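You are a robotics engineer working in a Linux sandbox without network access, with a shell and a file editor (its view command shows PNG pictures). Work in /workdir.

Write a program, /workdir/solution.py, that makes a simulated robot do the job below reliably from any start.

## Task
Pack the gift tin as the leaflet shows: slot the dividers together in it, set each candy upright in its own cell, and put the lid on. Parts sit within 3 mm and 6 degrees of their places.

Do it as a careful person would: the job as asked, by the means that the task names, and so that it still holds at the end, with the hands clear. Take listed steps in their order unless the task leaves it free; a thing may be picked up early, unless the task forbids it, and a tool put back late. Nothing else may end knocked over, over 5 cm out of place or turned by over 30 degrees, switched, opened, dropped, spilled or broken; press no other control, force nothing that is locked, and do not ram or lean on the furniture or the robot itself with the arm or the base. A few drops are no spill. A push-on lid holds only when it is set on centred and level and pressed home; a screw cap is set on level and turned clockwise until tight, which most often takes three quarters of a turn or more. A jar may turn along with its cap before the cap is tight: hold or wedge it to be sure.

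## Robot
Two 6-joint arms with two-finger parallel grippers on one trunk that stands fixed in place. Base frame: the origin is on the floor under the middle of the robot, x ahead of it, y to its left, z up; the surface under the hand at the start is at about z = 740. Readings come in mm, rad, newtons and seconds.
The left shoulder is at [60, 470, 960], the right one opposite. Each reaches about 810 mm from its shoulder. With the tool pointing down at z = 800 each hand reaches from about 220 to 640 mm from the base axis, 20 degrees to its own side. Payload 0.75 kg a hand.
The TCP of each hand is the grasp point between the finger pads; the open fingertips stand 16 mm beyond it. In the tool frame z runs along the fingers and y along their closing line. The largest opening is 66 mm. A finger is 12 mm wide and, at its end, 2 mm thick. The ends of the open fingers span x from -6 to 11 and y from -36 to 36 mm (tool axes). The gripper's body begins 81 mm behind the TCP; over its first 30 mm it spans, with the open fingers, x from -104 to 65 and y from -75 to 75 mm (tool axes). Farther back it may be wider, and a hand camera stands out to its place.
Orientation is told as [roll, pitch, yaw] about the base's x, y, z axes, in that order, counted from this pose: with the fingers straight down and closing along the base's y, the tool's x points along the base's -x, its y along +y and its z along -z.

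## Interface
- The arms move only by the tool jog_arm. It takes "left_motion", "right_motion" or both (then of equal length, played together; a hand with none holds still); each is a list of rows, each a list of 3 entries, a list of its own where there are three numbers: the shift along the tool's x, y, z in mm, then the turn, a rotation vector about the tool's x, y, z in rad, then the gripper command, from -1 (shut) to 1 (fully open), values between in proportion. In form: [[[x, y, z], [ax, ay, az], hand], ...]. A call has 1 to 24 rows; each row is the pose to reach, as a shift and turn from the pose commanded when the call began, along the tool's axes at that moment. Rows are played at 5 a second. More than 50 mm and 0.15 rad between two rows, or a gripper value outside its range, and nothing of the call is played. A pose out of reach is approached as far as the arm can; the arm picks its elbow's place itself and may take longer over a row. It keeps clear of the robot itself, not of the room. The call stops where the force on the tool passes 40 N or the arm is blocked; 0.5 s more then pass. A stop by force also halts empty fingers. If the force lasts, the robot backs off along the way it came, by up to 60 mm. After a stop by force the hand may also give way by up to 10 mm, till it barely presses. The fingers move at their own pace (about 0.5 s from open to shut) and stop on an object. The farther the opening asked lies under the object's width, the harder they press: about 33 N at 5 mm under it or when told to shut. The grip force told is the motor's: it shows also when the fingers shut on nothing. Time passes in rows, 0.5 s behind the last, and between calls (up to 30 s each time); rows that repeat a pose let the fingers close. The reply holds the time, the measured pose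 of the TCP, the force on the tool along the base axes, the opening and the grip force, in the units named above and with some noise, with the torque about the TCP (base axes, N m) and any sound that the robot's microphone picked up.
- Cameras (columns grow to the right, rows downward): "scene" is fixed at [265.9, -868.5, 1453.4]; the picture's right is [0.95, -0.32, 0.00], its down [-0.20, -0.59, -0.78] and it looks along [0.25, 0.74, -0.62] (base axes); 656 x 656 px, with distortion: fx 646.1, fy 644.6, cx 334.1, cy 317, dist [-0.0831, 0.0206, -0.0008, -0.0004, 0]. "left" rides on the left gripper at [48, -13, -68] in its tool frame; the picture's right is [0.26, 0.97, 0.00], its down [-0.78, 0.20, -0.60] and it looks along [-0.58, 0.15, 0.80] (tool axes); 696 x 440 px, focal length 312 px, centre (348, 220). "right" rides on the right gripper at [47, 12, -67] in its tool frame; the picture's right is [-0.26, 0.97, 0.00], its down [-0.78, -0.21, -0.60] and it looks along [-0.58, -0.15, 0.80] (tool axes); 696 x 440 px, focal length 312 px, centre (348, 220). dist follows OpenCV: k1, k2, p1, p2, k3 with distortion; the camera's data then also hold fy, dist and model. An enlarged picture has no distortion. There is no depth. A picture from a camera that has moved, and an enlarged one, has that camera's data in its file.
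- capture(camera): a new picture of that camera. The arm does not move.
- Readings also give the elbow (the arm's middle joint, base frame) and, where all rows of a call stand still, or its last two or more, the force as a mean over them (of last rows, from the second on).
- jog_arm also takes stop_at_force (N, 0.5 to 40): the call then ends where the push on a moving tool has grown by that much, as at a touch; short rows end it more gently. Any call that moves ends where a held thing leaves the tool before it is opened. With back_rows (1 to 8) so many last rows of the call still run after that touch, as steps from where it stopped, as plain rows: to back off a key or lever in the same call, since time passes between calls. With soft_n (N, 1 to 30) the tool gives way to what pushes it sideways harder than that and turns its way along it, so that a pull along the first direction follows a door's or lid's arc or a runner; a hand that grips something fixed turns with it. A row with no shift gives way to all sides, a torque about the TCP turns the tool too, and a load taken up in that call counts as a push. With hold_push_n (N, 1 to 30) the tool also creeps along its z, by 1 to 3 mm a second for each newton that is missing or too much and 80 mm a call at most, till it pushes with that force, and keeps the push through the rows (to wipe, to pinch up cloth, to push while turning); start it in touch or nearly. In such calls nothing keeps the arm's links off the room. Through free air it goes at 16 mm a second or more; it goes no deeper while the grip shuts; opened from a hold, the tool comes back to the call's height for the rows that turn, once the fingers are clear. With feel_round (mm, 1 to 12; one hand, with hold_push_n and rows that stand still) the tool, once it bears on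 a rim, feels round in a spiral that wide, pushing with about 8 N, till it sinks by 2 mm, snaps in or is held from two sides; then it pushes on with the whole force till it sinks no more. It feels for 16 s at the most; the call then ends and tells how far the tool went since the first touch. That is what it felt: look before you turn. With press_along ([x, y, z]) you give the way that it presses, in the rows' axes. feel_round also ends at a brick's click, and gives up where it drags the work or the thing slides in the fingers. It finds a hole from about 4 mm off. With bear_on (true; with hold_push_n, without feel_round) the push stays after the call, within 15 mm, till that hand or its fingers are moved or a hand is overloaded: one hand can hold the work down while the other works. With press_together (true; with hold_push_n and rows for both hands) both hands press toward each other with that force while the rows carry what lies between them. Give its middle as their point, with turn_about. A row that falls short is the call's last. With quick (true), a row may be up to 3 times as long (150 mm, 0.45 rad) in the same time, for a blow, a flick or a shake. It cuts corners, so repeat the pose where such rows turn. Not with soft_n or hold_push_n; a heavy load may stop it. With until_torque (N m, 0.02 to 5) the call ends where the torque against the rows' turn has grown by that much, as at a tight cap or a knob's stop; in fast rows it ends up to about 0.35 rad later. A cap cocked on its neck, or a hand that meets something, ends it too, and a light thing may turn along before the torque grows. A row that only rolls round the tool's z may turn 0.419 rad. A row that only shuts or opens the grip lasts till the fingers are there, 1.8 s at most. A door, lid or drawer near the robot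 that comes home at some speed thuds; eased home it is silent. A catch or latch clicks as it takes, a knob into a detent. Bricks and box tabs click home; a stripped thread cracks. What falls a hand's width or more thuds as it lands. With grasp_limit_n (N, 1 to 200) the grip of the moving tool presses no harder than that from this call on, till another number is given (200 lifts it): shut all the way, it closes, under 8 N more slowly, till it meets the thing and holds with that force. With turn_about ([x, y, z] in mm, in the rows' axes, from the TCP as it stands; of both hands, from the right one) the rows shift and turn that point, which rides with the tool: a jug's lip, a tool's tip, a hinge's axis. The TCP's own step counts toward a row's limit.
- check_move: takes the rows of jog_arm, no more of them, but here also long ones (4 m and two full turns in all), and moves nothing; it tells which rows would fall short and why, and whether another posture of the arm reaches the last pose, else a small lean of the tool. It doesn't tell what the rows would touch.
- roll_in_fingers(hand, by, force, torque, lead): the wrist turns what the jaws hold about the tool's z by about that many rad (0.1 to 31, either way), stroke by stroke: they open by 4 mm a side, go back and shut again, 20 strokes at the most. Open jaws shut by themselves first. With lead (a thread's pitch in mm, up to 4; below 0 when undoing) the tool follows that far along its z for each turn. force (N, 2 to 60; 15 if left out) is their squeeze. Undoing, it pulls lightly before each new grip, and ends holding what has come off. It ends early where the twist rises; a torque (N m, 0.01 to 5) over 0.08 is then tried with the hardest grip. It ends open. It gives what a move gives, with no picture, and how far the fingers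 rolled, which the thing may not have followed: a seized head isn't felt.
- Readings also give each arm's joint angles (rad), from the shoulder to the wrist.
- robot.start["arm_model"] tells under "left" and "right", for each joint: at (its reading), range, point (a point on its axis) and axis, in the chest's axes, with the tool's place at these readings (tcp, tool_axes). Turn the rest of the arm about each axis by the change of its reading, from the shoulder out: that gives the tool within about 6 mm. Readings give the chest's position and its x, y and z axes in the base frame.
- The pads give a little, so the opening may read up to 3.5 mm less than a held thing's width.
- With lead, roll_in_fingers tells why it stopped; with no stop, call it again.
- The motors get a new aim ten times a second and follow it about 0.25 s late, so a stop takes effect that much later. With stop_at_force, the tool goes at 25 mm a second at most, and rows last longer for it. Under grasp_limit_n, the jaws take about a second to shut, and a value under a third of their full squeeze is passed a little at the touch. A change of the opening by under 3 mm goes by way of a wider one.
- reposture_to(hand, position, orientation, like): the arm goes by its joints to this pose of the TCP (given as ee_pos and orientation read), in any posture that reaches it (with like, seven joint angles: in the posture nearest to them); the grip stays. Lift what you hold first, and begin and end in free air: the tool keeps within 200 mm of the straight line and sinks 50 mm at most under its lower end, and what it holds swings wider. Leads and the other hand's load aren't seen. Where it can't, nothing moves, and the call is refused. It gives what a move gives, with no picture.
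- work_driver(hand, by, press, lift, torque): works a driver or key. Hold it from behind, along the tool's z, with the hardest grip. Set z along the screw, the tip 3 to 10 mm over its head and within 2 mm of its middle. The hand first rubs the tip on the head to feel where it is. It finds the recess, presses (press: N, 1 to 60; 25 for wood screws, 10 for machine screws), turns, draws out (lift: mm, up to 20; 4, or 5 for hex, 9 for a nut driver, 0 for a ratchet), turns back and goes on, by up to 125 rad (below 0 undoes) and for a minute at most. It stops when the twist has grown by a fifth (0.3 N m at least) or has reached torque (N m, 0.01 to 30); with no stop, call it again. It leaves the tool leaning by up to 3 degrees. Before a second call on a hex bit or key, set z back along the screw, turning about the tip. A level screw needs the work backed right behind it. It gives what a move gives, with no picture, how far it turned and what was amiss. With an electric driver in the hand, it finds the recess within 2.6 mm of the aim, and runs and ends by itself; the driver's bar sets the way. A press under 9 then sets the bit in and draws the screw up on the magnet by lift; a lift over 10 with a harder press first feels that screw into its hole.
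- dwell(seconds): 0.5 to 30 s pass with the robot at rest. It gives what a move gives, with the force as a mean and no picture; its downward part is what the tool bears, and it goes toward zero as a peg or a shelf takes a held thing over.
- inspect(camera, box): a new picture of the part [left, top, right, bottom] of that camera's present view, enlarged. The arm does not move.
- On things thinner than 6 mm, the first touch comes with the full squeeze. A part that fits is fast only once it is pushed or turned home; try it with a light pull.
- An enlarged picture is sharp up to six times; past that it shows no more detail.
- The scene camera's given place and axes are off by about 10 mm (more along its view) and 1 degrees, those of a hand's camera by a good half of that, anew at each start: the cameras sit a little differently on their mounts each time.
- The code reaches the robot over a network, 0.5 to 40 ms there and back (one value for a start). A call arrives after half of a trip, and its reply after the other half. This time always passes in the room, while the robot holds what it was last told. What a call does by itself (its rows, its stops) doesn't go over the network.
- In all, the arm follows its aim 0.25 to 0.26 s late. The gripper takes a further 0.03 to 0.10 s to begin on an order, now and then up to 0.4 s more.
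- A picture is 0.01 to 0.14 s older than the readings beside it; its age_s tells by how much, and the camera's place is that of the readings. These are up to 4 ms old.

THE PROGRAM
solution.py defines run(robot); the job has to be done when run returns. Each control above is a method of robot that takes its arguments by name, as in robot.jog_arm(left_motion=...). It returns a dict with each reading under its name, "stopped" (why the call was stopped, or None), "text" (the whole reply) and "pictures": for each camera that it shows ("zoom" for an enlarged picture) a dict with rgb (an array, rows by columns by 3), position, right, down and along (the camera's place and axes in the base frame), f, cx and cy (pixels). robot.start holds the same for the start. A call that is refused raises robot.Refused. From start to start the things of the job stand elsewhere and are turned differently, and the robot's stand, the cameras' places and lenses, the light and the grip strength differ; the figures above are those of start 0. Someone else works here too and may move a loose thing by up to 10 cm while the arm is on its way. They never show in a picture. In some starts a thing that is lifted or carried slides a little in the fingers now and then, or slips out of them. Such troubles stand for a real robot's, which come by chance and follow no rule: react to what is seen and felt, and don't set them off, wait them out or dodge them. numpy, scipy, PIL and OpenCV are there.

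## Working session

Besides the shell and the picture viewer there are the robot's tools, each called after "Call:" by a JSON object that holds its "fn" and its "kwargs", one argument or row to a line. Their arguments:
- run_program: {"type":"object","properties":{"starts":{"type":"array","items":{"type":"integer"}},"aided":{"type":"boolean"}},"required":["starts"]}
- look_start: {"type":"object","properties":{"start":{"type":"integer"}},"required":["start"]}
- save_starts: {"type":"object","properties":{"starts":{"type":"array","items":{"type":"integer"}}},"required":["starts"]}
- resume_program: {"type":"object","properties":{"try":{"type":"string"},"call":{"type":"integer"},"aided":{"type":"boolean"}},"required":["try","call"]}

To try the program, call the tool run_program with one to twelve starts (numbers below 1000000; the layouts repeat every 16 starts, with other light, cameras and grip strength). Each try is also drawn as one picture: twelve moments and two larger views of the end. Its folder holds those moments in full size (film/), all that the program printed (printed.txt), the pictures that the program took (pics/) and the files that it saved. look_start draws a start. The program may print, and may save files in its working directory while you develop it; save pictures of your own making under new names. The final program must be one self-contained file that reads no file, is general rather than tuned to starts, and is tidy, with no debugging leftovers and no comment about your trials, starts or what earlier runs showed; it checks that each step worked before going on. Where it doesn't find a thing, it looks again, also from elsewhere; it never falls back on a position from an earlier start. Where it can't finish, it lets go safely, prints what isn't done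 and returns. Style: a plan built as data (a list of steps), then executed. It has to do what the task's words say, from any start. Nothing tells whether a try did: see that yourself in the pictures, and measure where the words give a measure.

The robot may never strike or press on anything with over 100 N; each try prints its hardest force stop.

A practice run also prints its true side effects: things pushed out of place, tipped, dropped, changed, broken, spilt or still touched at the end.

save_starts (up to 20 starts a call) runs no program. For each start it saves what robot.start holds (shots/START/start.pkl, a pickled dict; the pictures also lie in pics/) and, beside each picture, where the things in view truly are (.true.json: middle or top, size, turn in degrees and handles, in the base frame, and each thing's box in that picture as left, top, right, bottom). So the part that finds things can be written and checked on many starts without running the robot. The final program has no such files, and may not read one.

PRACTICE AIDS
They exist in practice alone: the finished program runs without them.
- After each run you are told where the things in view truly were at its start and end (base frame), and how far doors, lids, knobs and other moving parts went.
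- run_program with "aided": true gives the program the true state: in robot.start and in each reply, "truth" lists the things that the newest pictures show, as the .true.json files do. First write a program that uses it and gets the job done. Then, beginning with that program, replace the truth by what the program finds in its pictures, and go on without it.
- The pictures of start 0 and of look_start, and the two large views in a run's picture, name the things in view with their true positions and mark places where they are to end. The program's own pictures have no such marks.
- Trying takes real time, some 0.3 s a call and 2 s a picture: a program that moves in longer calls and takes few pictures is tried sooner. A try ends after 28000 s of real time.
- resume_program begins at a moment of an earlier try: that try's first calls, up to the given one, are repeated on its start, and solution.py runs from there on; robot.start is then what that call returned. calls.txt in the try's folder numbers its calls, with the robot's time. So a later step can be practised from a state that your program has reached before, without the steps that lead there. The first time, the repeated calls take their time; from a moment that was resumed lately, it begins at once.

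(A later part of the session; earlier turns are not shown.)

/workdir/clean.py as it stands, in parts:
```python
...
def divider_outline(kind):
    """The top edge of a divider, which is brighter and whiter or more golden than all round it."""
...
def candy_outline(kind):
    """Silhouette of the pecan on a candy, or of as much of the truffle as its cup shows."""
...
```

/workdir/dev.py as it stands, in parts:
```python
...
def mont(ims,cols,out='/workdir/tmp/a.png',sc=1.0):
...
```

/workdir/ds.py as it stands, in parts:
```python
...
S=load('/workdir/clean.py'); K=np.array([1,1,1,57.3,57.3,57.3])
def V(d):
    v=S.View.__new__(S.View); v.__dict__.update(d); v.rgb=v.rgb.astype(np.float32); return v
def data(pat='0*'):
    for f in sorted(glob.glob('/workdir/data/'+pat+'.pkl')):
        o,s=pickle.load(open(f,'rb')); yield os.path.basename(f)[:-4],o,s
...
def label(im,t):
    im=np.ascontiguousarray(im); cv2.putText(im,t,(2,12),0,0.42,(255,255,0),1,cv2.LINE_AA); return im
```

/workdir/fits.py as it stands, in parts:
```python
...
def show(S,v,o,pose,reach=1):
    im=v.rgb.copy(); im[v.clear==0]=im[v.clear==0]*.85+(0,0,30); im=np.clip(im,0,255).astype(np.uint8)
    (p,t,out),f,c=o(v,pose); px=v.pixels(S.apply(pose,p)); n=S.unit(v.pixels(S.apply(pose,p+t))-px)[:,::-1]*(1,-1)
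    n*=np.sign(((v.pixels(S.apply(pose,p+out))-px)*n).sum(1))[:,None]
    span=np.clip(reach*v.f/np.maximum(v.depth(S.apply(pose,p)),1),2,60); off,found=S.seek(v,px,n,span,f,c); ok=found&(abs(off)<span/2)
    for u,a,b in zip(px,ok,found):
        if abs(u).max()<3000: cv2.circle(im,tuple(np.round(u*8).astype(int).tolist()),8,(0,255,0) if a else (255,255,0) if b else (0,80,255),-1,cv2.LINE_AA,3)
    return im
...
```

```bash
cd /workdir; cat dev_run.py dbg.py notes.sh sub.py place.py ds.py; cat tmp/collect.py tmp/w2.py tmp/d1.py tmp/c2.py; ls data runs | head -150
```

```text
# ---- development hooks
import pickle as _pk, io as _io, base64 as _b64, zlib as _zl
_LOGS=[]
def LOG(*a):
    _LOGS.append(' '.join([f'[{REC.n}]']+[str(round(x,2) if isinstance(x,float) else x) for x in a]))
def SETTLE(w,e,f=''): _LOGS.append(f'[{REC.n}] ~{w} {e*(1,1,1,57,57,57)} {f}')
def FIT(w,s,g): LOG('   fit',w,s.matched,round(s.share,2),twist(inv(g)@s.pose)*(1,1,1,57,57,57))
def truth_report(P,kind=''):
    T=REC.truth or []
    tin=[t for t in T if t['name']=='gift tin']
    if not tin or P.tin is None: return
    F=flat(*tin[0]['centre'][:2],TABLE,tin[0]['yaw']*DEG); out=[]
    if (inv(F)@P.tin.pose)[0,0]<0: F=F@HALF_TURN
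    for t in T:
        p=apply(inv(F),t['centre'])
        if t is not tin[0] and abs(p[0])<95 and abs(p[1])<90 and kind in t['name']:
            c=np.array(CELL)/(2 if 'divider' in t['name'] else 1); k=np.round(p[:2]/c); e=p[:2]-k*c
            out.append('%s%s(%.1f %.1f z%.0f y%.0f t%.0f)'%(t['name'].split()[-1 if 'pecan' in t['name'] else 0][:4],k.astype(int),*e,p[2],(t['yaw']-tin[0]['yaw']+45)%180-45,t.get('tilt',0)))
    LOG('TRUE',*out)
def HOOK(what,P,t=None):
    if what=='packed': truth_report(P,t.part.kind)
def ENDS(P,w):
    h=P.held; a=h.arm; half=DIVIDER_LENGTH[h.part.kind]/2
    e=twist(inv(h.goal)@a.tool@inv(h.grip)); LOG('  ',w,'ends %.1f %.1f along %.1f z %.1f F %.1f'%(e[1]+half*e[5],e[1]-half*e[5],e[0],e[2]+TIN_FLOOR,a.load))
class _P(_pk.Pickler):
    def persistent_id(s,o):
        if o is REC: return 'REC'
        n=getattr(o,'__name__',None)
        if isinstance(n,str) and callable(o) and globals().get(n) is o and getattr(o,'__module__',None)==Part.__module__: return n
class _U(_pk.Unpickler):
    def persistent_load(s,n): return globals()[n]
def save_state(P,i):
    st={k:v for k,v in REC.start.items() if k!='pictures'}
    st['pictures']={k:{**p,'rgb':np.zeros(p['rgb'].shape,np.uint8)} for k,p in REC.start['pictures'].items()}
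    b=_io.BytesIO(); _P(b).dump((P,i,st,REC.n))
    if type(REC.r).__name__!='Fake': open(f'state_{i:02d}_{REC.n}.txt','w').write(_b64.b64encode(_zl.compress(b.getvalue())).decode())
def run(robot):
    first=0; fails=0
    if STATE: P,first,REC.start,REC.n=_U(_io.BytesIO(_zl.decompress(_b64.b64decode(STATE)))).load()
    else: P=Packer(robot)
    try:
        for i,(action,*arguments) in enumerate(PLAN):
            if i<first or i not in STEPS: continue
            LOG('==',action,*arguments); save_state(P,i)
            while True:
                try: getattr(P,action)(*arguments); break
                except Trouble as t:
                    LOG('TROUBLE!',t); fails+=1
                    if fails>FAILS: raise
                    P.recover()
    finally:
        truth_report(P)
        open('notes.txt','w').write('\n'.join(_LOGS)+'\n')
STEPS=range(99); FAILS=1; STATE=None
def LIDLOG(P,w):
    h=P.held; LOG('   lid',w,twist(inv(h.goal)@h.arm.tool@inv(h.grip))*(1,1,1,57,57,57),h.arm.load); truth_report(P,'lid')
FAILS=2
# ---- development harness: records all replies so that a try can be replayed offline
import pickle as _pickle, time as _time, traceback as _tb
np.set_printoptions(precision=2,suppress=True,linewidth=170)
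class _Rec:
    def __init__(s,robot):
        s.r=robot; s.start=robot.start; s.Refused=robot.Refused; s.log=[('start',{},s.strip(robot.start))]; s.truth=robot.start.get('truth'); s.n=0
    def strip(s,r):
        r=dict(r)
        if 'pictures' in r: r['pictures']={k:{a:b for a,b in p.items() if a!='rgb'} for k,p in r['pictures'].items()}
        return r
    def __getattr__(s,name):
        def call(**k):
            r=getattr(s.r,name)(**k); s.n+=1; s.log.append((name,k,s.strip(r)))
            if r.get('truth'): s.truth=r['truth']
            return r
        return call
_run=run
def run(robot):
    global REC
    REC=_Rec(robot); t=_time.process_time()
    try: _run(REC)
    except Exception: print(_tb.format_exc()[-420:])
    finally:
        if type(robot).__name__!='Fake': _pickle.dump(REC.log,open('log.pkl','wb'))
        print('calls',REC.n,'pics',sum(n in('capture','inspect') for n,_,_ in REC.log),'cpu',round(_time.process_time()-t))
#!/bin/bash
# notes.sh RUNPREFIX [from-pattern]
for d in /workdir/runs/$1*; do echo "## $(basename $d)"; grep -v '~' $d/notes.txt | sed -n "/${2:-.}/,\$p" | sed 's/  */ /g'; done
def sub(f,a,b):
    f='/workdir/src/'+f; s=open(f).read(); assert s.count(a)>=1,(f,a); open(f,'w').write(s.replace(a,b))
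def cut(f,a,b,new):
    f='/workdir/src/'+f; s=open(f).read(); i=s.index(a); j=s.index(b,i) if b else len(s); open(f,'w').write(s[:i]+new+s[j:])
import glob,re,sys,numpy as np
rows=[]
for d in sorted(glob.glob('/workdir/runs/'+sys.argv[1]+'_*')):
    cur=None
    for l in open(d+'/notes.txt'):
        l=l.replace('[',' ').replace(']',' '); w=l.split()
        if '==' in w and 'pack' in w: cell=(float(w[-2]),float(w[-1]))
        if len(w)>2 and w[1]=='transfer': cur=dict(run=d[-2:],arm=w[2][0],kind=w[3],lean=int(w[w.index('lean')+1]),q3=float(w[w.index('lean')+4]),call=int(w[0]))
        if cur is None or len(w)<3: continue
        if w[1]=='put' : cur['put']=np.array(w[-7:],float)
        if w[1]=='hover': cur['hover']=np.array(w[-6:],float)
        if w[1]=='fit' and w[2]=='held': cur['held']=np.array(w[-6:],float)
        if w[1]=='~trim': cur['n']=cur.get('n',-1)+1; cur['trim']=np.array(w[2:8],float)
        if w[1]=='TRUE' and cur['kind'] in('praline','chocolate','divinity','truffle') and 'put' in cur and 'true' not in cur:
            for m in re.finditer(r'(\w+) +(-?\d) +(-?\d) \((\S+) (\S+) z(\S+) y(\S+) t(\S+)\)',l):
                if (float(m[2]),float(m[3]))==cell and m[1] not in('long','shor'): cur['true']=np.array(m.groups()[3:],float); cur['cell']=cell; rows.append(cur)
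        if w[1]=='sits' and 'true' in cur and 'sits' not in cur: cur['sits']=np.array(w[-6:],float)
np.set_printoptions(precision=1,suppress=True,linewidth=200)
e=np.array([np.hypot(*r['true'][:2]) for r in rows]); print(len(e),'true err: rms %.2f'%np.sqrt((e**2).mean()),'pct',np.percentile(e,[50,80,90,95,100]),'put rms %.2f'%np.sqrt(np.mean([r['put'][0]**2+r['put'][1]**2 for r in rows])),'trim steps',np.bincount([max(0,r.get('n',0)) for r in rows]))
for r,x in zip(rows,e):
    s=r.get('sits')
    if x>2.2 or (r['kind']!='truffle' and abs(r['true'][3])>3) or (s is not None and np.hypot(*s[:2])>2): print(r['run'],r['call'],r['arm'],r['kind'][:4],r['cell'],'lean',r['lean'],'q3',r['q3'],'true',r['true'][[0,1,3]],'sits',s[[0,1,5]] if s is not None else '','put',r['put'][[0,1,2,6]],'held',r.get('held',np.zeros(6))[:2],'hov',r.get('hover',np.zeros(6))[:3])
import sys; sys.path.insert(0,'/workdir')
from fits import *
import pickle,glob
np.set_printoptions(precision=2,suppress=True,linewidth=170)
S=load('/workdir/clean.py'); K=np.array([1,1,1,57.3,57.3,57.3])
def V(d):
    v=S.View.__new__(S.View); v.__dict__.update(d); v.rgb=v.rgb.astype(np.float32); return v
def data(pat='0*'):
    for f in sorted(glob.glob('/workdir/data/'+pat+'.pkl')):
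        o,s=pickle.load(open(f,'rb')); yield os.path.basename(f)[:-4],o,s
def crop(im,v,p,r=30,size=174):
    c=v.pixels(p[None])[0]; h=r*v.f/v.depth(p[None])[0]; M=np.array([[size/2/h,0,size/2-c[0]*size/2/h],[0,size/2/h,size/2-c[1]*size/2/h]])
    return cv2.warpAffine(im,M,(size,size),flags=cv2.INTER_CUBIC)
def label(im,t):
    im=np.ascontiguousarray(im); cv2.putText(im,t,(2,12),0,0.42,(255,255,0),1,cv2.LINE_AA); return im
"""replay runs with the code they ran with; pickle all final fits with views (uint8) and truth"""
import sys; sys.path.insert(0,'/workdir')
from fits import *
import pickle,glob
for d in sorted(glob.glob('/workdir/runs/'+sys.argv[2]+'_*'))[int(sys.argv[3])::2]:
    S=load(sys.argv[1]); out=[]; L=pickle.load(open(d+'/log.pkl','rb'))
    def pk(v): 
        s=dict(v.__dict__); s['rgb']=v.rgb.astype(np.uint8); return s
    last={}
    of=S.fit
    def fit(views,g,o,*a,**k):
        r=of(views,g,o,*a,**k); last['v']=views; return r
    S.fit=fit
    oF=S.FIT
    def FIT(w,s,g):
        import inspect; fr=inspect.stack()[1].frame.f_locals; P=fr['self']
        part=fr.get('part')
        out.append(dict(what=w,call=S.REC.n,view=pk(last['v'][0]),guess=g,pose=s.pose,matched=s.matched,insight=s.in_sight,truth=S.REC.truth,kind=part.kind if part else 'tin',packed=bool(part and part.packed),doubt=fr.get('doubt'),
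          tin=P.tin.pose,parts=[(p.kind,p.pose,p.place) for p in P.parts],held=P.held and P.held.part.kind))
    S.FIT=FIT
    shots=[]; ofp=S.Workcell.find_parts
    def fp(self,sh):
        ofp(self,sh); T={}
        for n,k,r in L[max(0,S.REC.n-36):S.REC.n+1]:
            for t in r.get('truth') or []: T[(t['name'],tuple(np.round(t['centre'])))]=t
        shots.append(dict(call=S.REC.n,views=[pk(v) for a,v in sh],truth=list(T.values()),parts=[(p.kind,p.pose,p.place) for p in self.parts]))
    S.Workcell.find_parts=fp
    fk=Fake(d,10**9); os.chdir('/workdir/tmp')
    try:
        with contextlib.redirect_stdout(io.StringIO()): S.run(fk)
    except Done: pass
    os.makedirs('/workdir/data',exist_ok=True); pickle.dump((out,shots),open('/workdir/data/'+os.path.basename(d)+'.pkl','wb')); print(os.path.basename(d),len(out),len(shots),fk.i,len(L),flush=True)
import sys,time; sys.path.insert(0,'/workdir')
from tools import *
from tmp.lay import layout
KIND={'pecan praline':'praline','pecan chocolate':'chocolate','divinity candy':'divinity','foil truffle':'truffle','gift tin':'tin','window lid':'lid','candy tray':'tray','long divider':'long divider','short divider':'short divider'}
class R: start=pickle.load(open('/workdir/shots/0/start.pkl','rb'))
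arms=[Arm(R,s) for s in('left','right')]
def world(s):
    T=layout(s); parts=[]
    for t in T:
        if t['name'] in KIND:
            k=KIND[t['name']]; parts.append(Part(k,flat(*t['centre'][:2],TABLE+(6 if 'divider' in k else 4 if k in CANDIES and t['centre'][2]>757 else 0),np.radians(t['yaw']))))
        if t['name']=='leaflet': parts.append(Part('leaflet',flat(t['centre'][0]-92,t['centre'][1],TABLE)@frame((0,0,0),spin(1,27*DEG))@frame((50,0,0))))
    D=[p for p in parts if 'divider' in p.kind]; c=np.mean([p.pose[:2,3] for p in D],0); parts.append(Part('rack',flat(*c,TABLE,yaw_of(D[0].pose))))
    return parts
JOB=[('long divider',0,.5),('long divider',0,-.5),('short divider',.5,0),('short divider',-.5,0),('praline',-1,1),('praline',-1,0),('praline',1,0),('praline',1,-1),('chocolate',1,1),('chocolate',-1,-1),('divinity',0,1),('divinity',0,-1),('truffle',0,0),('lid',0,0)]
def d(t): return t.arm.side[0]+'%d'%round(np.degrees(math.asin(t.grip[0,2]*0+(t.grip[2,0]))))+'(%.0f)'%t.score
def sim(parts):
    t0=time.time(); tin=[p for p in parts if p.kind=='tin'][0]; st=stations(tin,arms,parts)[0]; out=[]
    if st is not tin.pose:
        ghost=Part('tin',st)
        for c in in_the_way(st,parts):
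            t=plan_restaging(arms,c,[],parts+[ghost]); out.append('clear:'+(d(t) if t else 'FAIL'))
            if t: c.pose=t.goal
        t=plan_transfer(arms,tin,[st],parts); out.append('tin:'+(d(t) if t else 'FAIL')); tin.pose=st
    for k,i,j in JOB:
        goal=tin.pose@flat(i*CELL[0],j*CELL[1],30 if k=='lid' else 4,90*DEG*(k=='short divider')); G=turned(k,goal)
        cs=[p for p in parts if p.kind==k and not p.packed]
        ts=[t for t in (plan_transfer(arms,p,G,parts) for p in cs) if t]; pre=''
        if not ts and k in CANDIES:
            for p in cs:
                t=plan_restaging(arms,p,G,parts)
                if t: p.pose=t.goal; pre='*'+d(t); ts=[plan_transfer(arms,p,G,parts)]; break
        if not ts: out.append(k[0]+':FAIL'); p=cs[0]; p.pose=goal; p.place=np.eye(4); continue
        t=max(ts,key=lambda t:t.score); t.part.pose=t.goal; t.part.place=np.eye(4); out.append(k[0]+':'+pre+d(t))
    return st[:2,3].round(),round(np.degrees(yaw_of(st))%180),' '.join(out),round(time.time()-t0)
if __name__=='__main__':
  for s in range(int(sys.argv[1]),16,2): print(s,*sim(world(s)),flush=True)
import sys; sys.path.insert(0,'/workdir')
from ds import *
KIND={'pecan praline':'praline','pecan chocolate':'chocolate','divinity candy':'divinity','foil truffle':'truffle','window lid':'lid','candy tray':'tray','long divider':'long divider','short divider':'short divider','divider block':'rack'}
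def compare(parts,truth,tin):
    T=[(KIND[t['name']],np.array(t['centre']),t.get('tilt',0)) for t in truth if t['name'] in KIND]; out=[]
    for k,c,tilt in T:
        if k in S.CANDIES or 'divider' in k:
            if S.Part('tin',tin).margin(c)<0: continue
        if not any(kk==k and np.linalg.norm(p[:2,3]-c[:2])<15 for kk,p,pl in parts): out.append('MISS %s %s t%d'%(k,c,tilt))
    for kk,p,pl in parts:
        if pl is None and kk not in('tin','leaflet') and not any(kk==k and np.linalg.norm(p[:2,3]-c[:2])<15 for k,c,_ in T): out.append('extra %s %s'%(kk,p[:2,3].round()))
    return out
if __name__=='__main__':
  for n,o,s in data(sys.argv[1]+'*'):
    for e in s:
        out=compare(e['parts'],e['truth'],e['parts'][0][1])
        if out: print(n[-2:],e['call'],'; '.join(out))
import sys; sys.path.insert(0,'/workdir')
from ds import *
NAME={'praline':'pecan praline','chocolate':'pecan chocolate','divinity':'divinity candy','truffle':'foil truffle'}
E=[dict(e,run=n[-2:],v=V(e['view'])) for n,o,s in data('030*') for e in o if e['kind'] in NAME]
def err(e,pose):
    T=[t for t in e['truth'] if t['name']==NAME[e['kind']]]
    if not T: return None
    t=min(T,key=lambda t:np.linalg.norm(np.array(t['centre'][:2])-e['guess'][:2,3]))
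    if np.linalg.norm(np.array(t['centre'][:2])-e['guess'][:2,3])>20: return None
    yaw=(np.degrees(S.yaw_of(pose))-t['yaw']+90)%180-90; c=S.apply(pose,(0,0,15))[:2]; d=c-t['centre'][:2]
    tin=[t for t in e['truth'] if t['name']=='gift tin']
    if e['packed'] and tin: d=d-(e['tin'][:2,3]-tin[0]['centre'][:2])
    return np.r_[d,yaw*(e['kind']!='truffle')]
oo=S.candy_outline
def test(kind,feat,con,show=False):
    S.candy_outline=(lambda k:(lambda v,p:(oo(k)(v,p)[0],feat,con))) if feat else oo
    R=[]
    for e in E:
        if e['kind']!=kind: continue
        r=S.fit_candy([e['v']],e['guess'],kind,*((6,15) if e['what']=='held' else (12,30))); x=err(e,r.pose)
        if x is None: continue
        R.append([r.share,np.hypot(*x[:2]),abs(x[2]),e['packed']])
        if show and (r.share<.7 or abs(x[2])>3 or (e['packed'] and R[-1][1]>1.8)): print('   ',e['run'],e['call'],e['what'],e['packed'],round(r.share,2),x)
    R=np.array(R); p=R[:,3]>0
    return 'n%d share min %.2f p10 %.2f | yaw rms %.1f max %.1f | packed pos rms %.2f max %.1f'%(len(R),R[:,0].min(),np.percentile(R[:,0],10),np.sqrt((R[:,2]**2).mean()),R[:,2].max(),np.sqrt((R[p,1]**2).mean()),R[p,1].max())
if __name__=='__main__':
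    F={'old':(None,0),'R-G':(lambda c:(c[...,0]-c[...,1])/255,.035),'R-B':(lambda c:(c[...,0]-c[...,2])/255,.04),'w300':(lambda c:(c[...,0]-c[...,1])/(c.sum(-1)+300),.02),
       '2R-G-B':(lambda c:(2*c[...,0]-c[...,1]-c[...,2])/255,.07),'1.3R-G':(lambda c:(1.3*c[...,0]-c[...,1])/255,.05),'R-B/':(lambda c:(c[...,0]-c[...,2])/(c.sum(-1)+300),.025),'R-B6':(lambda c:(c[...,0]-c[...,2])/255,.06)}
    for k,(f,c) in F.items(): print(k,test('chocolate',f,c))
    for k in ('praline','divinity','truffle'): print(k,test(k,None,0,True))
data:
030_start20.pkl
030_start21.pkl
030_start22.pkl
030_start23.pkl
030_start24.pkl
030_start25.pkl
030_start26.pkl
030_start27.pkl
030_start28.pkl
030_start29.pkl
030_start30.pkl
030_start31.pkl

runs:
002_start1
003_start10
004_start10
005_start13
006_start13
006_start16
006_start2
007_start5
008_start15
009_start15
009_start7
011_start0
011_start1
011_start10
011_start14
011_start3
011_start7
012_start2
013_start2
013_start7
014_start2
015_start2
016_start2
017_start7
018_start7
019_start7
020_start2
020_start7
021_start2
021_start7
022_start2
022_start7
023_start0
023_start2
023_start5
023_start7
024_start2
025_start2
026_start2
026_start7
027_start5
028_start0
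028_start13
028_start16
028_start18
028_start2
028_start9
029_start16
029_start9
030_start20
030_start21
030_start22
030_start23
030_start24
030_start25
030_start26
030_start27
030_start28
030_start29
030_start30
030_start31
031_start0
031_start1
```

```bash
cd /workdir; cat tmp/c6.py; tail -20 ds.py; cat fits.py | head -80; ls tmp | tr '\n' ' '; ./notes.sh 030_start20 '== close' | head -40
```

```text
import sys; sys.path.insert(0,'/workdir')
from ds import *
def mk(sh):
    oy,inn,fl,fz=sh
    def outline(view,pose):
        eye,seg=(S.inv(pose)@view.pose)[:3,3],[]
        for axis,sign,edge in S.walls():
            out,L=S.TIN[axis]+oy*axis,S.TIN[1-axis]-10
            g=np.degrees(np.arctan2(sign*eye[axis]-S.TIN[axis]+1,eye[2]-42))
            if g<15: seg.append(edge(out,42,L,1))
            if g>-22: seg.append(edge(out-inn,42,L,-1))
            if g<-8: seg.append(edge(out-fl,fz,L,-1))
        m=S.strokes(seg); at=m[0]+(eye-m[0])*(42-m[0,:,2:])/(eye[2]-m[0,:,2:])
        return m,S.redness,.05
    return outline
Vs=[];P=[];G=[]
for n,o,s in data('030*'):
    if n[-2:]=='25': continue
    for e in o:
        if e['what']=='tin' and e['matched']>110 and e['matched']>.8*e['insight']: Vs.append(V(e['view'])); P.append(e['pose']); G.append(e['guess'])
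print(len(Vs)); sh=np.array([0,1.9,3.3,4])
for it in range(4):
    N=np.zeros((4,4)); b=np.zeros(4); Z=[]; RES=[]
    for i,v in enumerate(Vs):
        r=S.fit([v],P[i],mk(sh),S.spread_of(10,10,4,4),(2,1.5,1.2)); p=P[i]=r.pose; Z.append(S.twist(S.inv(G[i])@p)*K)
        (pts,t,out),f,c=mk(sh)(v,p); px=v.pixels(S.apply(p,pts)); n=S.unit(v.pixels(S.apply(p,pts+t))-px)[:,::-1]*(1,-1)
        n*=np.sign(((v.pixels(S.apply(p,pts+out))-px)*n).sum(1))[:,None]
        off,fd=S.seek(v,px,n,np.clip(1.5*v.f/np.maximum(v.depth(S.apply(p,pts)),1),2,60),f,c); e=px+off[:,None]*n
        res=lambda x:((v.pixels(S.apply(p@S.nudge(x[4:]),mk(x[:4])(v,p)[0][0]))-e)*n).sum(1)[fd]
        m,J=S.slopes(res,np.r_[sh,np.zeros(6)],np.r_[[.01]*4,S.POSE_STEPS]); w=1/(1+(m/.6)**2)**2; RES.append(np.median(abs(m)))
        H=J.T@(J*w[:,None]); g=J.T@(w*m); A=H[:4,4:]@np.linalg.inv(H[4:,4:]+np.diag(.1/S.spread_of(10,10,4,4)**2)); N+=H[:4,:4]-A@H[4:,:4]; b+=g[:4]-A@g[4:]
    Z=np.array(Z); print(sh,'res %.3f'%np.mean(RES),'z mean %.2f sd %.2f tilt rms %.2f'%(Z[:,2].mean(),Z[:,2].std(),np.sqrt((Z[:,3:5]**2).sum(1).mean())))
    sh=sh-np.linalg.solve(N,b)
Z=np.array([S.twist(S.inv(g)@S.fit([v],p,S.tin_outline,S.spread_of(10,10,4,4),(2,1.5,1.2)).pose)*K for v,p,g in zip(Vs,P,G)]); print('old z mean %.2f sd %.2f tilt rms %.2f'%(Z[:,2].mean(),Z[:,2].std(),np.sqrt((Z[:,3:5]**2).sum(1).mean())))
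import sys; sys.path.insert(0,'/workdir')
from fits import *
import pickle,glob
np.set_printoptions(precision=2,suppress=True,linewidth=170)
S=load('/workdir/clean.py'); K=np.array([1,1,1,57.3,57.3,57.3])
def V(d):
    v=S.View.__new__(S.View); v.__dict__.update(d); v.rgb=v.rgb.astype(np.float32); return v
def data(pat='0*'):
    for f in sorted(glob.glob('/workdir/data/'+pat+'.pkl')):
        o,s=pickle.load(open(f,'rb')); yield os.path.basename(f)[:-4],o,s
def crop(im,v,p,r=30,size=174):
    c=v.pixels(p[None])[0]; h=r*v.f/v.depth(p[None])[0]; M=np.array([[size/2/h,0,size/2-c[0]*size/2/h],[0,size/2/h,size/2-c[1]*size/2/h]])
    return cv2.warpAffine(im,M,(size,size),flags=cv2.INTER_CUBIC)
def label(im,t):
    im=np.ascontiguousarray(im); cv2.putText(im,t,(2,12),0,0.42,(255,255,0),1,cv2.LINE_AA); return im
"""replay a run with the present solution.py; collect all fits. usage: fits.py RUN call,call,... [cols]"""
import sys,os,importlib.util,io,contextlib; sys.path.insert(0,'/workdir')
import numpy as np,cv2
from replay import *
from dev import mont
def load(path='/workdir/solution.py'):
    sp=importlib.util.spec_from_file_location('S',path); S=importlib.util.module_from_spec(sp); sys.modules['S']=S; sp.loader.exec_module(S); return S
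def replay(d,S=None,stop=10**9):
    S=S or load(); F=[]; of=S.fit; fk=Fake(os.path.abspath(d),stop)
    def fit(views,g,o,*a,**k):
        r=of(views,g,o,*a,**k); F.append((fk.i,views,g,o,a,r)); return r
    S.fit=fit; cwd=os.getcwd(); os.chdir('/workdir/tmp')
    try:
        with contextlib.redirect_stdout(io.StringIO()): S.run(fk)
    except Done: pass
    os.chdir(cwd); S.fit=of
    return S,F
def show(S,v,o,pose,reach=1):
    im=v.rgb.copy(); im[v.clear==0]=im[v.clear==0]*.85+(0,0,30); im=np.clip(im,0,255).astype(np.uint8)
    (p,t,out),f,c=o(v,pose); px=v.pixels(S.apply(pose,p)); n=S.unit(v.pixels(S.apply(pose,p+t))-px)[:,::-1]*(1,-1)
    n*=np.sign(((v.pixels(S.apply(pose,p+out))-px)*n).sum(1))[:,None]
    span=np.clip(reach*v.f/np.maximum(v.depth(S.apply(pose,p)),1),2,60); off,found=S.seek(v,px,n,span,f,c); ok=found&(abs(off)<span/2)
    for u,a,b in zip(px,ok,found):
        if abs(u).max()<3000: cv2.circle(im,tuple(np.round(u*8).astype(int).tolist()),8,(0,255,0) if a else (255,255,0) if b else (0,80,255),-1,cv2.LINE_AA,3)
    return im
if __name__=='__main__':
    ims=[]
    for d,calls in zip(sys.argv[1::2],sys.argv[2::2]):
        calls=[int(c) for c in calls.split(',')]; S,F=replay(glob.glob(f'/workdir/runs/{d}')[0],stop=max(calls)+2)
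        for c in calls:
            fs=[f for f in F if f[0]==c]
            if not fs: print('no fit at',c); continue
            i,views,g,o,a,r=fs[-1]; ims.append(show(S,views[-1],o,r.pose,a[-1][-1] if a else 1)); print(c,r.matched,round(r.share,2))
    mont(ims,min(2,len(ims)))
a.png b.png b1.py b2.py b3.py c.png c1.py c2.py c3.py c4.py c5.py c6.py cal.pkl cal2.pkl collect.py d1.py e.py e1.py e2.py ex1.py ex1b.py ex1c.py ex1d.py ex2.py ex2b.py ex2c.py ex3.py ex3b.py ex3c.py ex4.py f1.py f2.py f3.py f4.py g1.py g2.py h1.py h2.py h3.py h4.py k1.py k2.py k3.py k4.py k5.py k6.py k7.py lag.py lag2.py lay.py m0.png m1.png m2.png m3.png mont.py mounts.pkl notes.txt o0.txt o1.txt peck.py q.py q2.py r1.py r2.py r3.py s1.py sol030.py st.py st2.py st3.py st4.py st5.py st6.py t1.py t10.py t11.py t2.py t3.py t4.py t5.py t6.py t7.py t8.py t9.py tin_027_start5.pkl tin_028_start0.pkl tin_028_start13.pkl tin_028_start16.pkl tin_028_start18.pkl tin_028_start9.pkl tr.py views.pkl w1.py w2.py w3.py x1.py x2.py x3.py ## 030_start20
[920] == close
[920] transfer left lid [638. 308.] -> [364.15 -6.45] lean 15 [-1.06 0.81 1.17 0.21 1.05 -1.14]
[924] fit lid 82 0.48 [-2.15 -0.49 0.07 0.02 -0.02 -0.84]
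[924] TROUBLE! the lid is not where it was
[924] TRUE shor[-1 0](-0.8 -0.4 z13 y90 t0) long[ 0 -1](-0.4 -0.4 z13 y0 t0) shor[1 0](-0.3 -0.5 z13 y90 t0) long[0 1](-0.7 -0.5 z13 y0 t0) pral[1 0](-1.5 -1.0 z18 y1 t0) divi[0 1](0.5 -1.2 z18 y1 t0) choc[-1 -1](-0.3 -0.7 z18 y-3 t0) pral[ 1 -1](-0.3 -2.0 z18 y0 t0) foil[0 0](-1.0 0.1 z18 y-43 t0) pral[-1 0](-2.6 -0.7 z18 y-1 t0) choc[1 1](-2.6 2.0 z18 y2 t0) divi[ 0 -1](0.3 -0.9 z18 y0 t0) pral[-1 1](-1.8 1.1 z18 y-1 t0)
```

```bash
cd /workdir; ./notes.sh 030_start29 | grep -n -B12 -A6 'TROUBLE' | cut -c1-220 | head -120
```

```text
34-[191] == pack long divider 0 -0.5
35-[191] transfer left long divider [398.53 284.53] -> [384.76 -8.25] lean -15 [-0.89 0.93 1.1 -0.23 1.03 -2.03]
36-[193] fit long divider 81 0.92 [-1.25 1.6 0.03 -0. 0. -0.59]
37-[202] gripped long divider 0.8 [ 0.81 0.41 0.38 -0.28 -0.05 0.06] [-0.05 0.1 0.2 ]
38-[205] fit tin 98 0.94 [-0.42 -0.02 -1.61 -0.23 0.61 0.05]
39-[211] rim ends 0.2 0.4 along -1.0 z 47.9 F -0.3
40-[216] inside ends -0.1 0.6 along 0.6 z 37.8 F -1.0
41-[221] gate ends 1.1 0.8 along 1.7 z 22.3 F 0.5
42-[229] trimmed ends -0.4 -0.2 along 2.2 z 22.0 F 0.0
43-[233] caught ends -1.3 -2.0 along 1.0 z 20.5 F 3.2
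44-[234] wiggled ends 0.5 -2.1 along 0.4 z 18.7 F 0.9
45-[239] touch ends 0.2 -2.6 along -0.3 z 11.3 F 5.8
46:[239] TROUBLE the divider does not go in
47-[242] fit tin 103 0.92 [ 1.06 -0.05 -1.65 -0.09 0.66 0.35]
48-[248] rim ends 1.1 0.9 along -0.2 z 47.3 F 0.4
49-[253] inside ends 0.3 1.8 along -0.8 z 38.1 F -0.9
50-[258] gate ends 0.2 0.8 along -0.5 z 24.2 F 0.2
51-[258] trimmed ends 0.2 0.8 along -0.5 z 24.2 F 0.2
52-[266] touch ends -0.4 0.2 along 0.3 z 11.0 F 5.6
53:[266] TROUBLE the divider does not go in
54-[269] fit tin 109 0.97 [ 1.63 -0.18 -1.36 -0.24 0.64 0.33]
55-[276] rim ends 1.3 1.0 along -0.8 z 47.4 F -0.3
56-[283] inside ends 2.2 2.8 along 0.6 z 35.5 F 0.9
57-[287] gate ends 2.1 1.9 along 1.3 z 25.2 F 1.2
58-[287] trimmed ends 2.1 1.9 along 1.3 z 25.2 F 1.2
59-[296] touch ends 1.1 0.2 along 0.1 z 7.2 F 5.1
--
126-[475] fit tin 69 0.61 [ 1.01 0.09 -0.78 0.01 0.07 0.07]
127-[475] hover [-0.99 -0.04 -0.23 0.52 0.23 0.07]
128-[493] put praline [-0.88 0.27 0.76 0.22 0.48 0.11] 5.1
129-[497] fit tin 104 0.87 [ 0.95 -0.83 -1.45 0.06 0.21 0.11]
130-[497] kind praline
131-[497] fit praline 60 1.0 [ 2.01 -1.19 -0. -0. 0. 0.87]
132-[497] TRUE pral[-1 1](0.5 1.5 z18 y0 t0) pral[-1 0](-1.5 0.4 z18 y1 t0)
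133-[497] sits praline [ 1.13 -0.92 -0. 0.01 0.07 0.99]
134-[497] == pack praline 1 0
135-[497] transfer right praline [ 295.99 -257.72] -> [379.53 56. ] lean -20 [ 1.11 0.97 1.01 -0.28 0.9 -2.29]
136-[499] kind divinity
137-[499] fit praline 0 0.0 [10.5 -1.5 0. 0. 0. 0. ]
138:[499] TROUBLE! the praline is not where it was
139-[544] rack long divider 33 0.45
140-[544] rack short divider 4 0.06
141-[544] rack long divider 34 0.32
142-[544] rack short divider 13 0.09
143-[544] transfer right praline [ 324.62 -166.16] -> [376.17 54.39] lean -20 [ 1.12 0.96 1.04 -0.29 0.89 -2.26]
144-[546] kind praline
--
192-[691] fit held 56 0.93 [ 0.66 0.72 -0. -0. 0. 8.27]
193-[692] fit tin 21 0.53 [-1.02 -0.32 -0.14 0.01 -0.01 0.12]
194-[692] hover [-0. 0. 0. 0. 0. 0.]
195-[707] put chocolate [ 0.07 -0.11 2.5 0. -0.09 -0.1 ] 3.3
196-[711] fit tin 36 0.71 [-0.68 2.68 -0.77 0.2 0.01 0.28]
197-[711] kind chocolate
198-[711] fit chocolate 31 0.52 [ -2.72 1.37 -0. -0. 0. -11.03]
199-[711] TRUE choc[1 1](2.5 -1.0 z18 y0 t0)
200-[711] sits chocolate [ -2.64 1.24 -0.02 -0.54 -0.18 -11.13]
201-[711] transfer left chocolate [325.3 72.09] -> [323.39 69.88] lean -10 [-0.98 0.81 1.29 0.02 1.26 0.01]
202-[713] kind divinity
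203-[713] fit chocolate 19 0.32 [ -1.4 -5.38 -0. -0. 0. -30.6 ]
204:[713] TROUBLE! the chocolate is not where it was
205-[759] rack long divider 39 0.41
206-[759] rack short divider 34 0.4
207-[759] rack long divider 4 0.03
208-[759] rack short divider 0 0.0
209-[759] sits chocolate [ -2.64 1.24 -0.02 -0.54 -0.18 -11.13]
210-[759] transfer left chocolate [327.16 71.99] -> [325.22 69.82] lean -10 [-0.98 0.81 1.29 0.02 1.26 0.03]
211-[764] kind divinity
212-[764] fit chocolate 27 0.45 [ -1.41 -8.18 0. 0. -0. -29.01]
213:[764] TROUBLE! the chocolate is not where it was
214-[764] TRUE shor[-1 0](0.5 0.0 z13 y89 t0) long[ 0 -1](-0.5 -0.3 z13 y0 t0) shor[1 0](-0.2 -1.0 z13 y90 t0) long[0 1](0.5 0.3 z13 y0 t0) pral[1 0](0.5 -1.7 z18 y0 t0) pral[-1 1](0.7 1.3 z18 y-1 t0) pral[-1 0](-0.3 0.8
```

```bash
cd /workdir; cat > tmp/v1.py <<'E'
import sys; sys.path.insert(0,'/workdir')
from ds import *
ims=[]
for run,call in [a.split(':') for a in sys.argv[1:]]:
    for n,o,s in data('*start'+run):
        for e in o:
            if e['call']==int(call):
                v=V(e['view']); k=e['kind']
                ol=S.lid_outline if k=='lid' else S.tin_outline if k=='tin' else S.candy_outline(k) if k in S.CANDIES else S.divider_outline(k)
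                ims.append(label(show(S,v,ol,e['pose']),f'{run} {call} {k}'))
                print(run,call,k,e['guess'][:3,3],[(t['name'],t['centre']) for t in e['truth'] if np.linalg.norm(np.array(t['centre'][:2])-e['guess'][:2,3])<120])
mont(ims,2)
E
python tmp/v1.py 20:924 29:499 29:713 29:711
```

```text
20 924 lid [638. 308. 740.] [('window lid', [641.0, 313.0, 759.0])]
29 499 praline [ 295.99 -257.72  740.  ] [('pecan praline', [320.0, -163.0, 755.0])]
29 713 chocolate [325.3   72.09 742.38] [('gift tin', [353.0, 3.0, 761.0]), ('short divider', [346.0, -25.0, 753.0]), ('long divider', [379.0, -4.0, 753.0]), ('short divider', [361.0, 31.0, 753.0]), ('long divider', [327.0, 10.0, 753.0]), ('pecan praline', [369.0, 60.0, 758.0]), ('pecan praline', [286.0, -40.0, 758.0]), ('pecan chocolate', [317.0, 75.0, 758.0]), ('pecan praline', [421.0, 46.0, 758.0])]
29 711 tin [361.66  -1.09 740.  ] [('gift tin', [353.0, 3.0, 761.0]), ('short divider', [346.0, -25.0, 753.0]), ('long divider', [379.0, -4.0, 753.0]), ('short divider', [361.0, 31.0, 753.0]), ('long divider', [327.0, 10.0, 753.0]), ('pecan praline', [369.0, 60.0, 758.0]), ('pecan praline', [286.0, -40.0, 758.0]), ('pecan praline', [338.0, -54.0, 758.0]), ('pecan chocolate', [317.0, 75.0, 758.0]), ('pecan praline', [421.0, 46.0, 758.0])]
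29 711 chocolate [323.25  69.84 742.41] [('gift tin', [353.0, 3.0, 761.0]), ('short divider', [346.0, -25.0, 753.0]), ('long divider', [379.0, -4.0, 753.0]), ('short divider', [361.0, 31.0, 753.0]), ('long divider', [327.0, 10.0, 753.0]), ('pecan praline', [369.0, 60.0, 758.0]), ('pecan praline', [286.0, -40.0, 758.0]), ('pecan chocolate', [317.0, 75.0, 758.0]), ('pecan praline', [421.0, 46.0, 758.0])]
```

View /workdir/tmp/a.png

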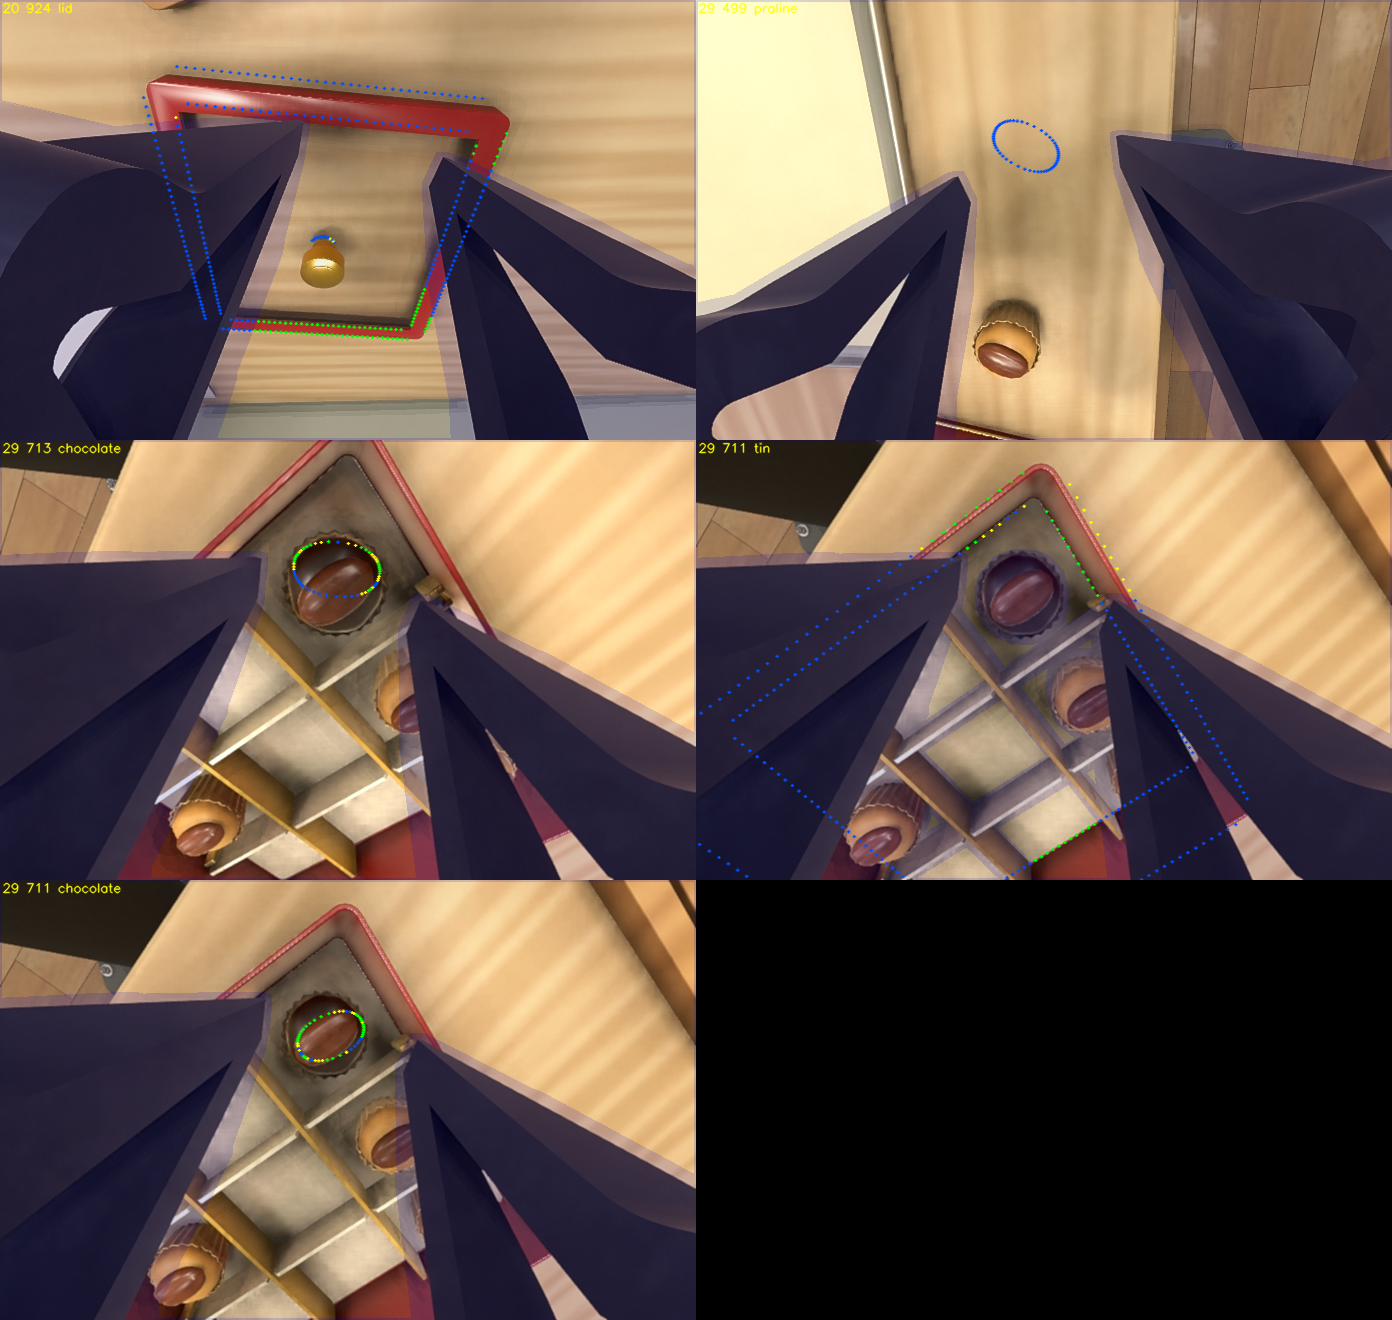

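```bash
cd /workdir; for d in runs/030_*; do echo "$(basename $d): transfers $(grep -c transfer $d/notes.txt)"; grep -v '~' $d/notes.txt | grep -B1 -E 'TROUBLE.*(stopped|fingers)' | cut -c1-200 | grep -v '^--'; done; cat runs/030_start23/printed.txt | tail -30 | cut -c1-400
```

```text
030_start20: transfers 20
[555]    gripped praline 32.3 [ 0.13  1.22  0.02 -0.46 -0.17 -0.05] [-0.71 -1.19  0.08]
[556] TROUBLE! the right arm stopped: stopped in row 6 (right hand): the held thing left the tool; the commanded pose is now the measured one
030_start21: transfers 16
[727]    gripped chocolate 32.4 [ 0.13  0.98 -0.03 -0.17  0.54 -0.08] [-0.54 -0.45  0.16]
[728] TROUBLE! the right arm stopped: stopped in row 6 (right hand): the held thing left the tool; the commanded pose is now the measured one
030_start22: transfers 21
030_start23: transfers 14
[403]    gripped praline 32.9 [-1.95  1.54 -0.27  0.18 -0.4  -0.28] [0.08 0.85 0.95]
[404] TROUBLE! the right arm stopped: stopped in row 6 (right hand): the held thing left the tool; the commanded pose is now the measured one
[507]    gripped praline 32.2 [-0.28 -0.62  0.86 -0.14  0.31 -0.05] [-0.23 -0.88  0.77]
[509] TROUBLE the right arm stopped: stopped in row 13 (right hand): the held thing left the tool; the commanded pose is now the measured one
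[509] TROUBLE! the right arm stopped: stopped in row 13 (right hand): the held thing left the tool; the commanded pose is now the measured one
[704]    fit praline 60 1.0 [ 3.19  0.71 -0.   -0.    0.    0.53]
[713] TROUBLE! the fingers met something on the way to the praline
030_start24: transfers 4
[92]    gripped praline 31.9 [-2.99 -1.08 -1.05  0.02 -0.57 -0.13] [ 1.08  0.76 -0.27]
[93] TROUBLE! the right arm stopped: stopped in row 5 (right hand): the held thing left the tool; the commanded pose is now the measured one
[170]    fit chocolate 54 0.9 [ -2.79  -3.51   0.    -0.    -0.   -11.44]
[184] TROUBLE! the fingers met something on the way to the chocolate
[233]    fit chocolate 60 1.0 [-2.29 -0.67  0.   -0.    0.   -1.58]
[249] TROUBLE! the fingers met something on the way to the chocolate
030_start25: transfers 5
030_start26: transfers 11
[89]    gripped chocolate 33.3 [-1.71  0.02 -1.33 -0.05 -0.69 -0.02] [0.85 0.53 0.82]
[91] TROUBLE the right arm stopped: stopped in row 5 (right hand): the held thing left the tool; the commanded pose is now the measured one
[91] TROUBLE! the right arm stopped: stopped in row 5 (right hand): the held thing left the tool; the commanded pose is now the measured one
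030_start27: transfers 8
[447]    fit short divider 41 0.51 [-8.92 -3.89  0.05  0.    0.    0.03]
[448] TROUBLE! the right arm stopped: out of reach
030_start28: transfers 21
[138]    gripped chocolate 32.2 [-2.63 -1.47 -1.49  0.15 -0.46  0.12] [ 0.17 -0.11  0.38]
[139] TROUBLE! the right arm stopped: stopped in row 5 (right hand): the held thing left the tool; the commanded pose is now the measured one
[731]    fit chocolate 56 0.93 [ 2.9  -1.48 -0.   -0.    0.   -0.5 ]
[737] TROUBLE! the right arm stopped: out of reach
030_start29: transfers 14
030_start30: transfers 13
[89]    gripped divinity 30.3 [-0.34  1.44 -0.85 -0.15 -0.2   0.25] [ 0.03 -0.43 -0.84]
[90] TROUBLE! the right arm stopped: stopped in row 4 (right hand): the held thing left the tool; the commanded pose is now the measured one
030_start31: transfers 13
f.bring(there or self.loose(kind), place)
  File "solution.py", line 1575, in bring
    self.transfer(chosen)
    ~~~~~~~~~~~~~^^^^^^^^
  File "solution.py", line 1539, in transfer
    self.pick(transfer)
    ~~~~~~~~~^^^^^^^^^^
  File "solution.py", line 1415, in pick
    raise Trouble(f'the fingers met something on the way to the {part.kind}')
<run_path>.Trouble: the fingers met something on the way to the praline

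calls 713 pics 122 cpu 36
```

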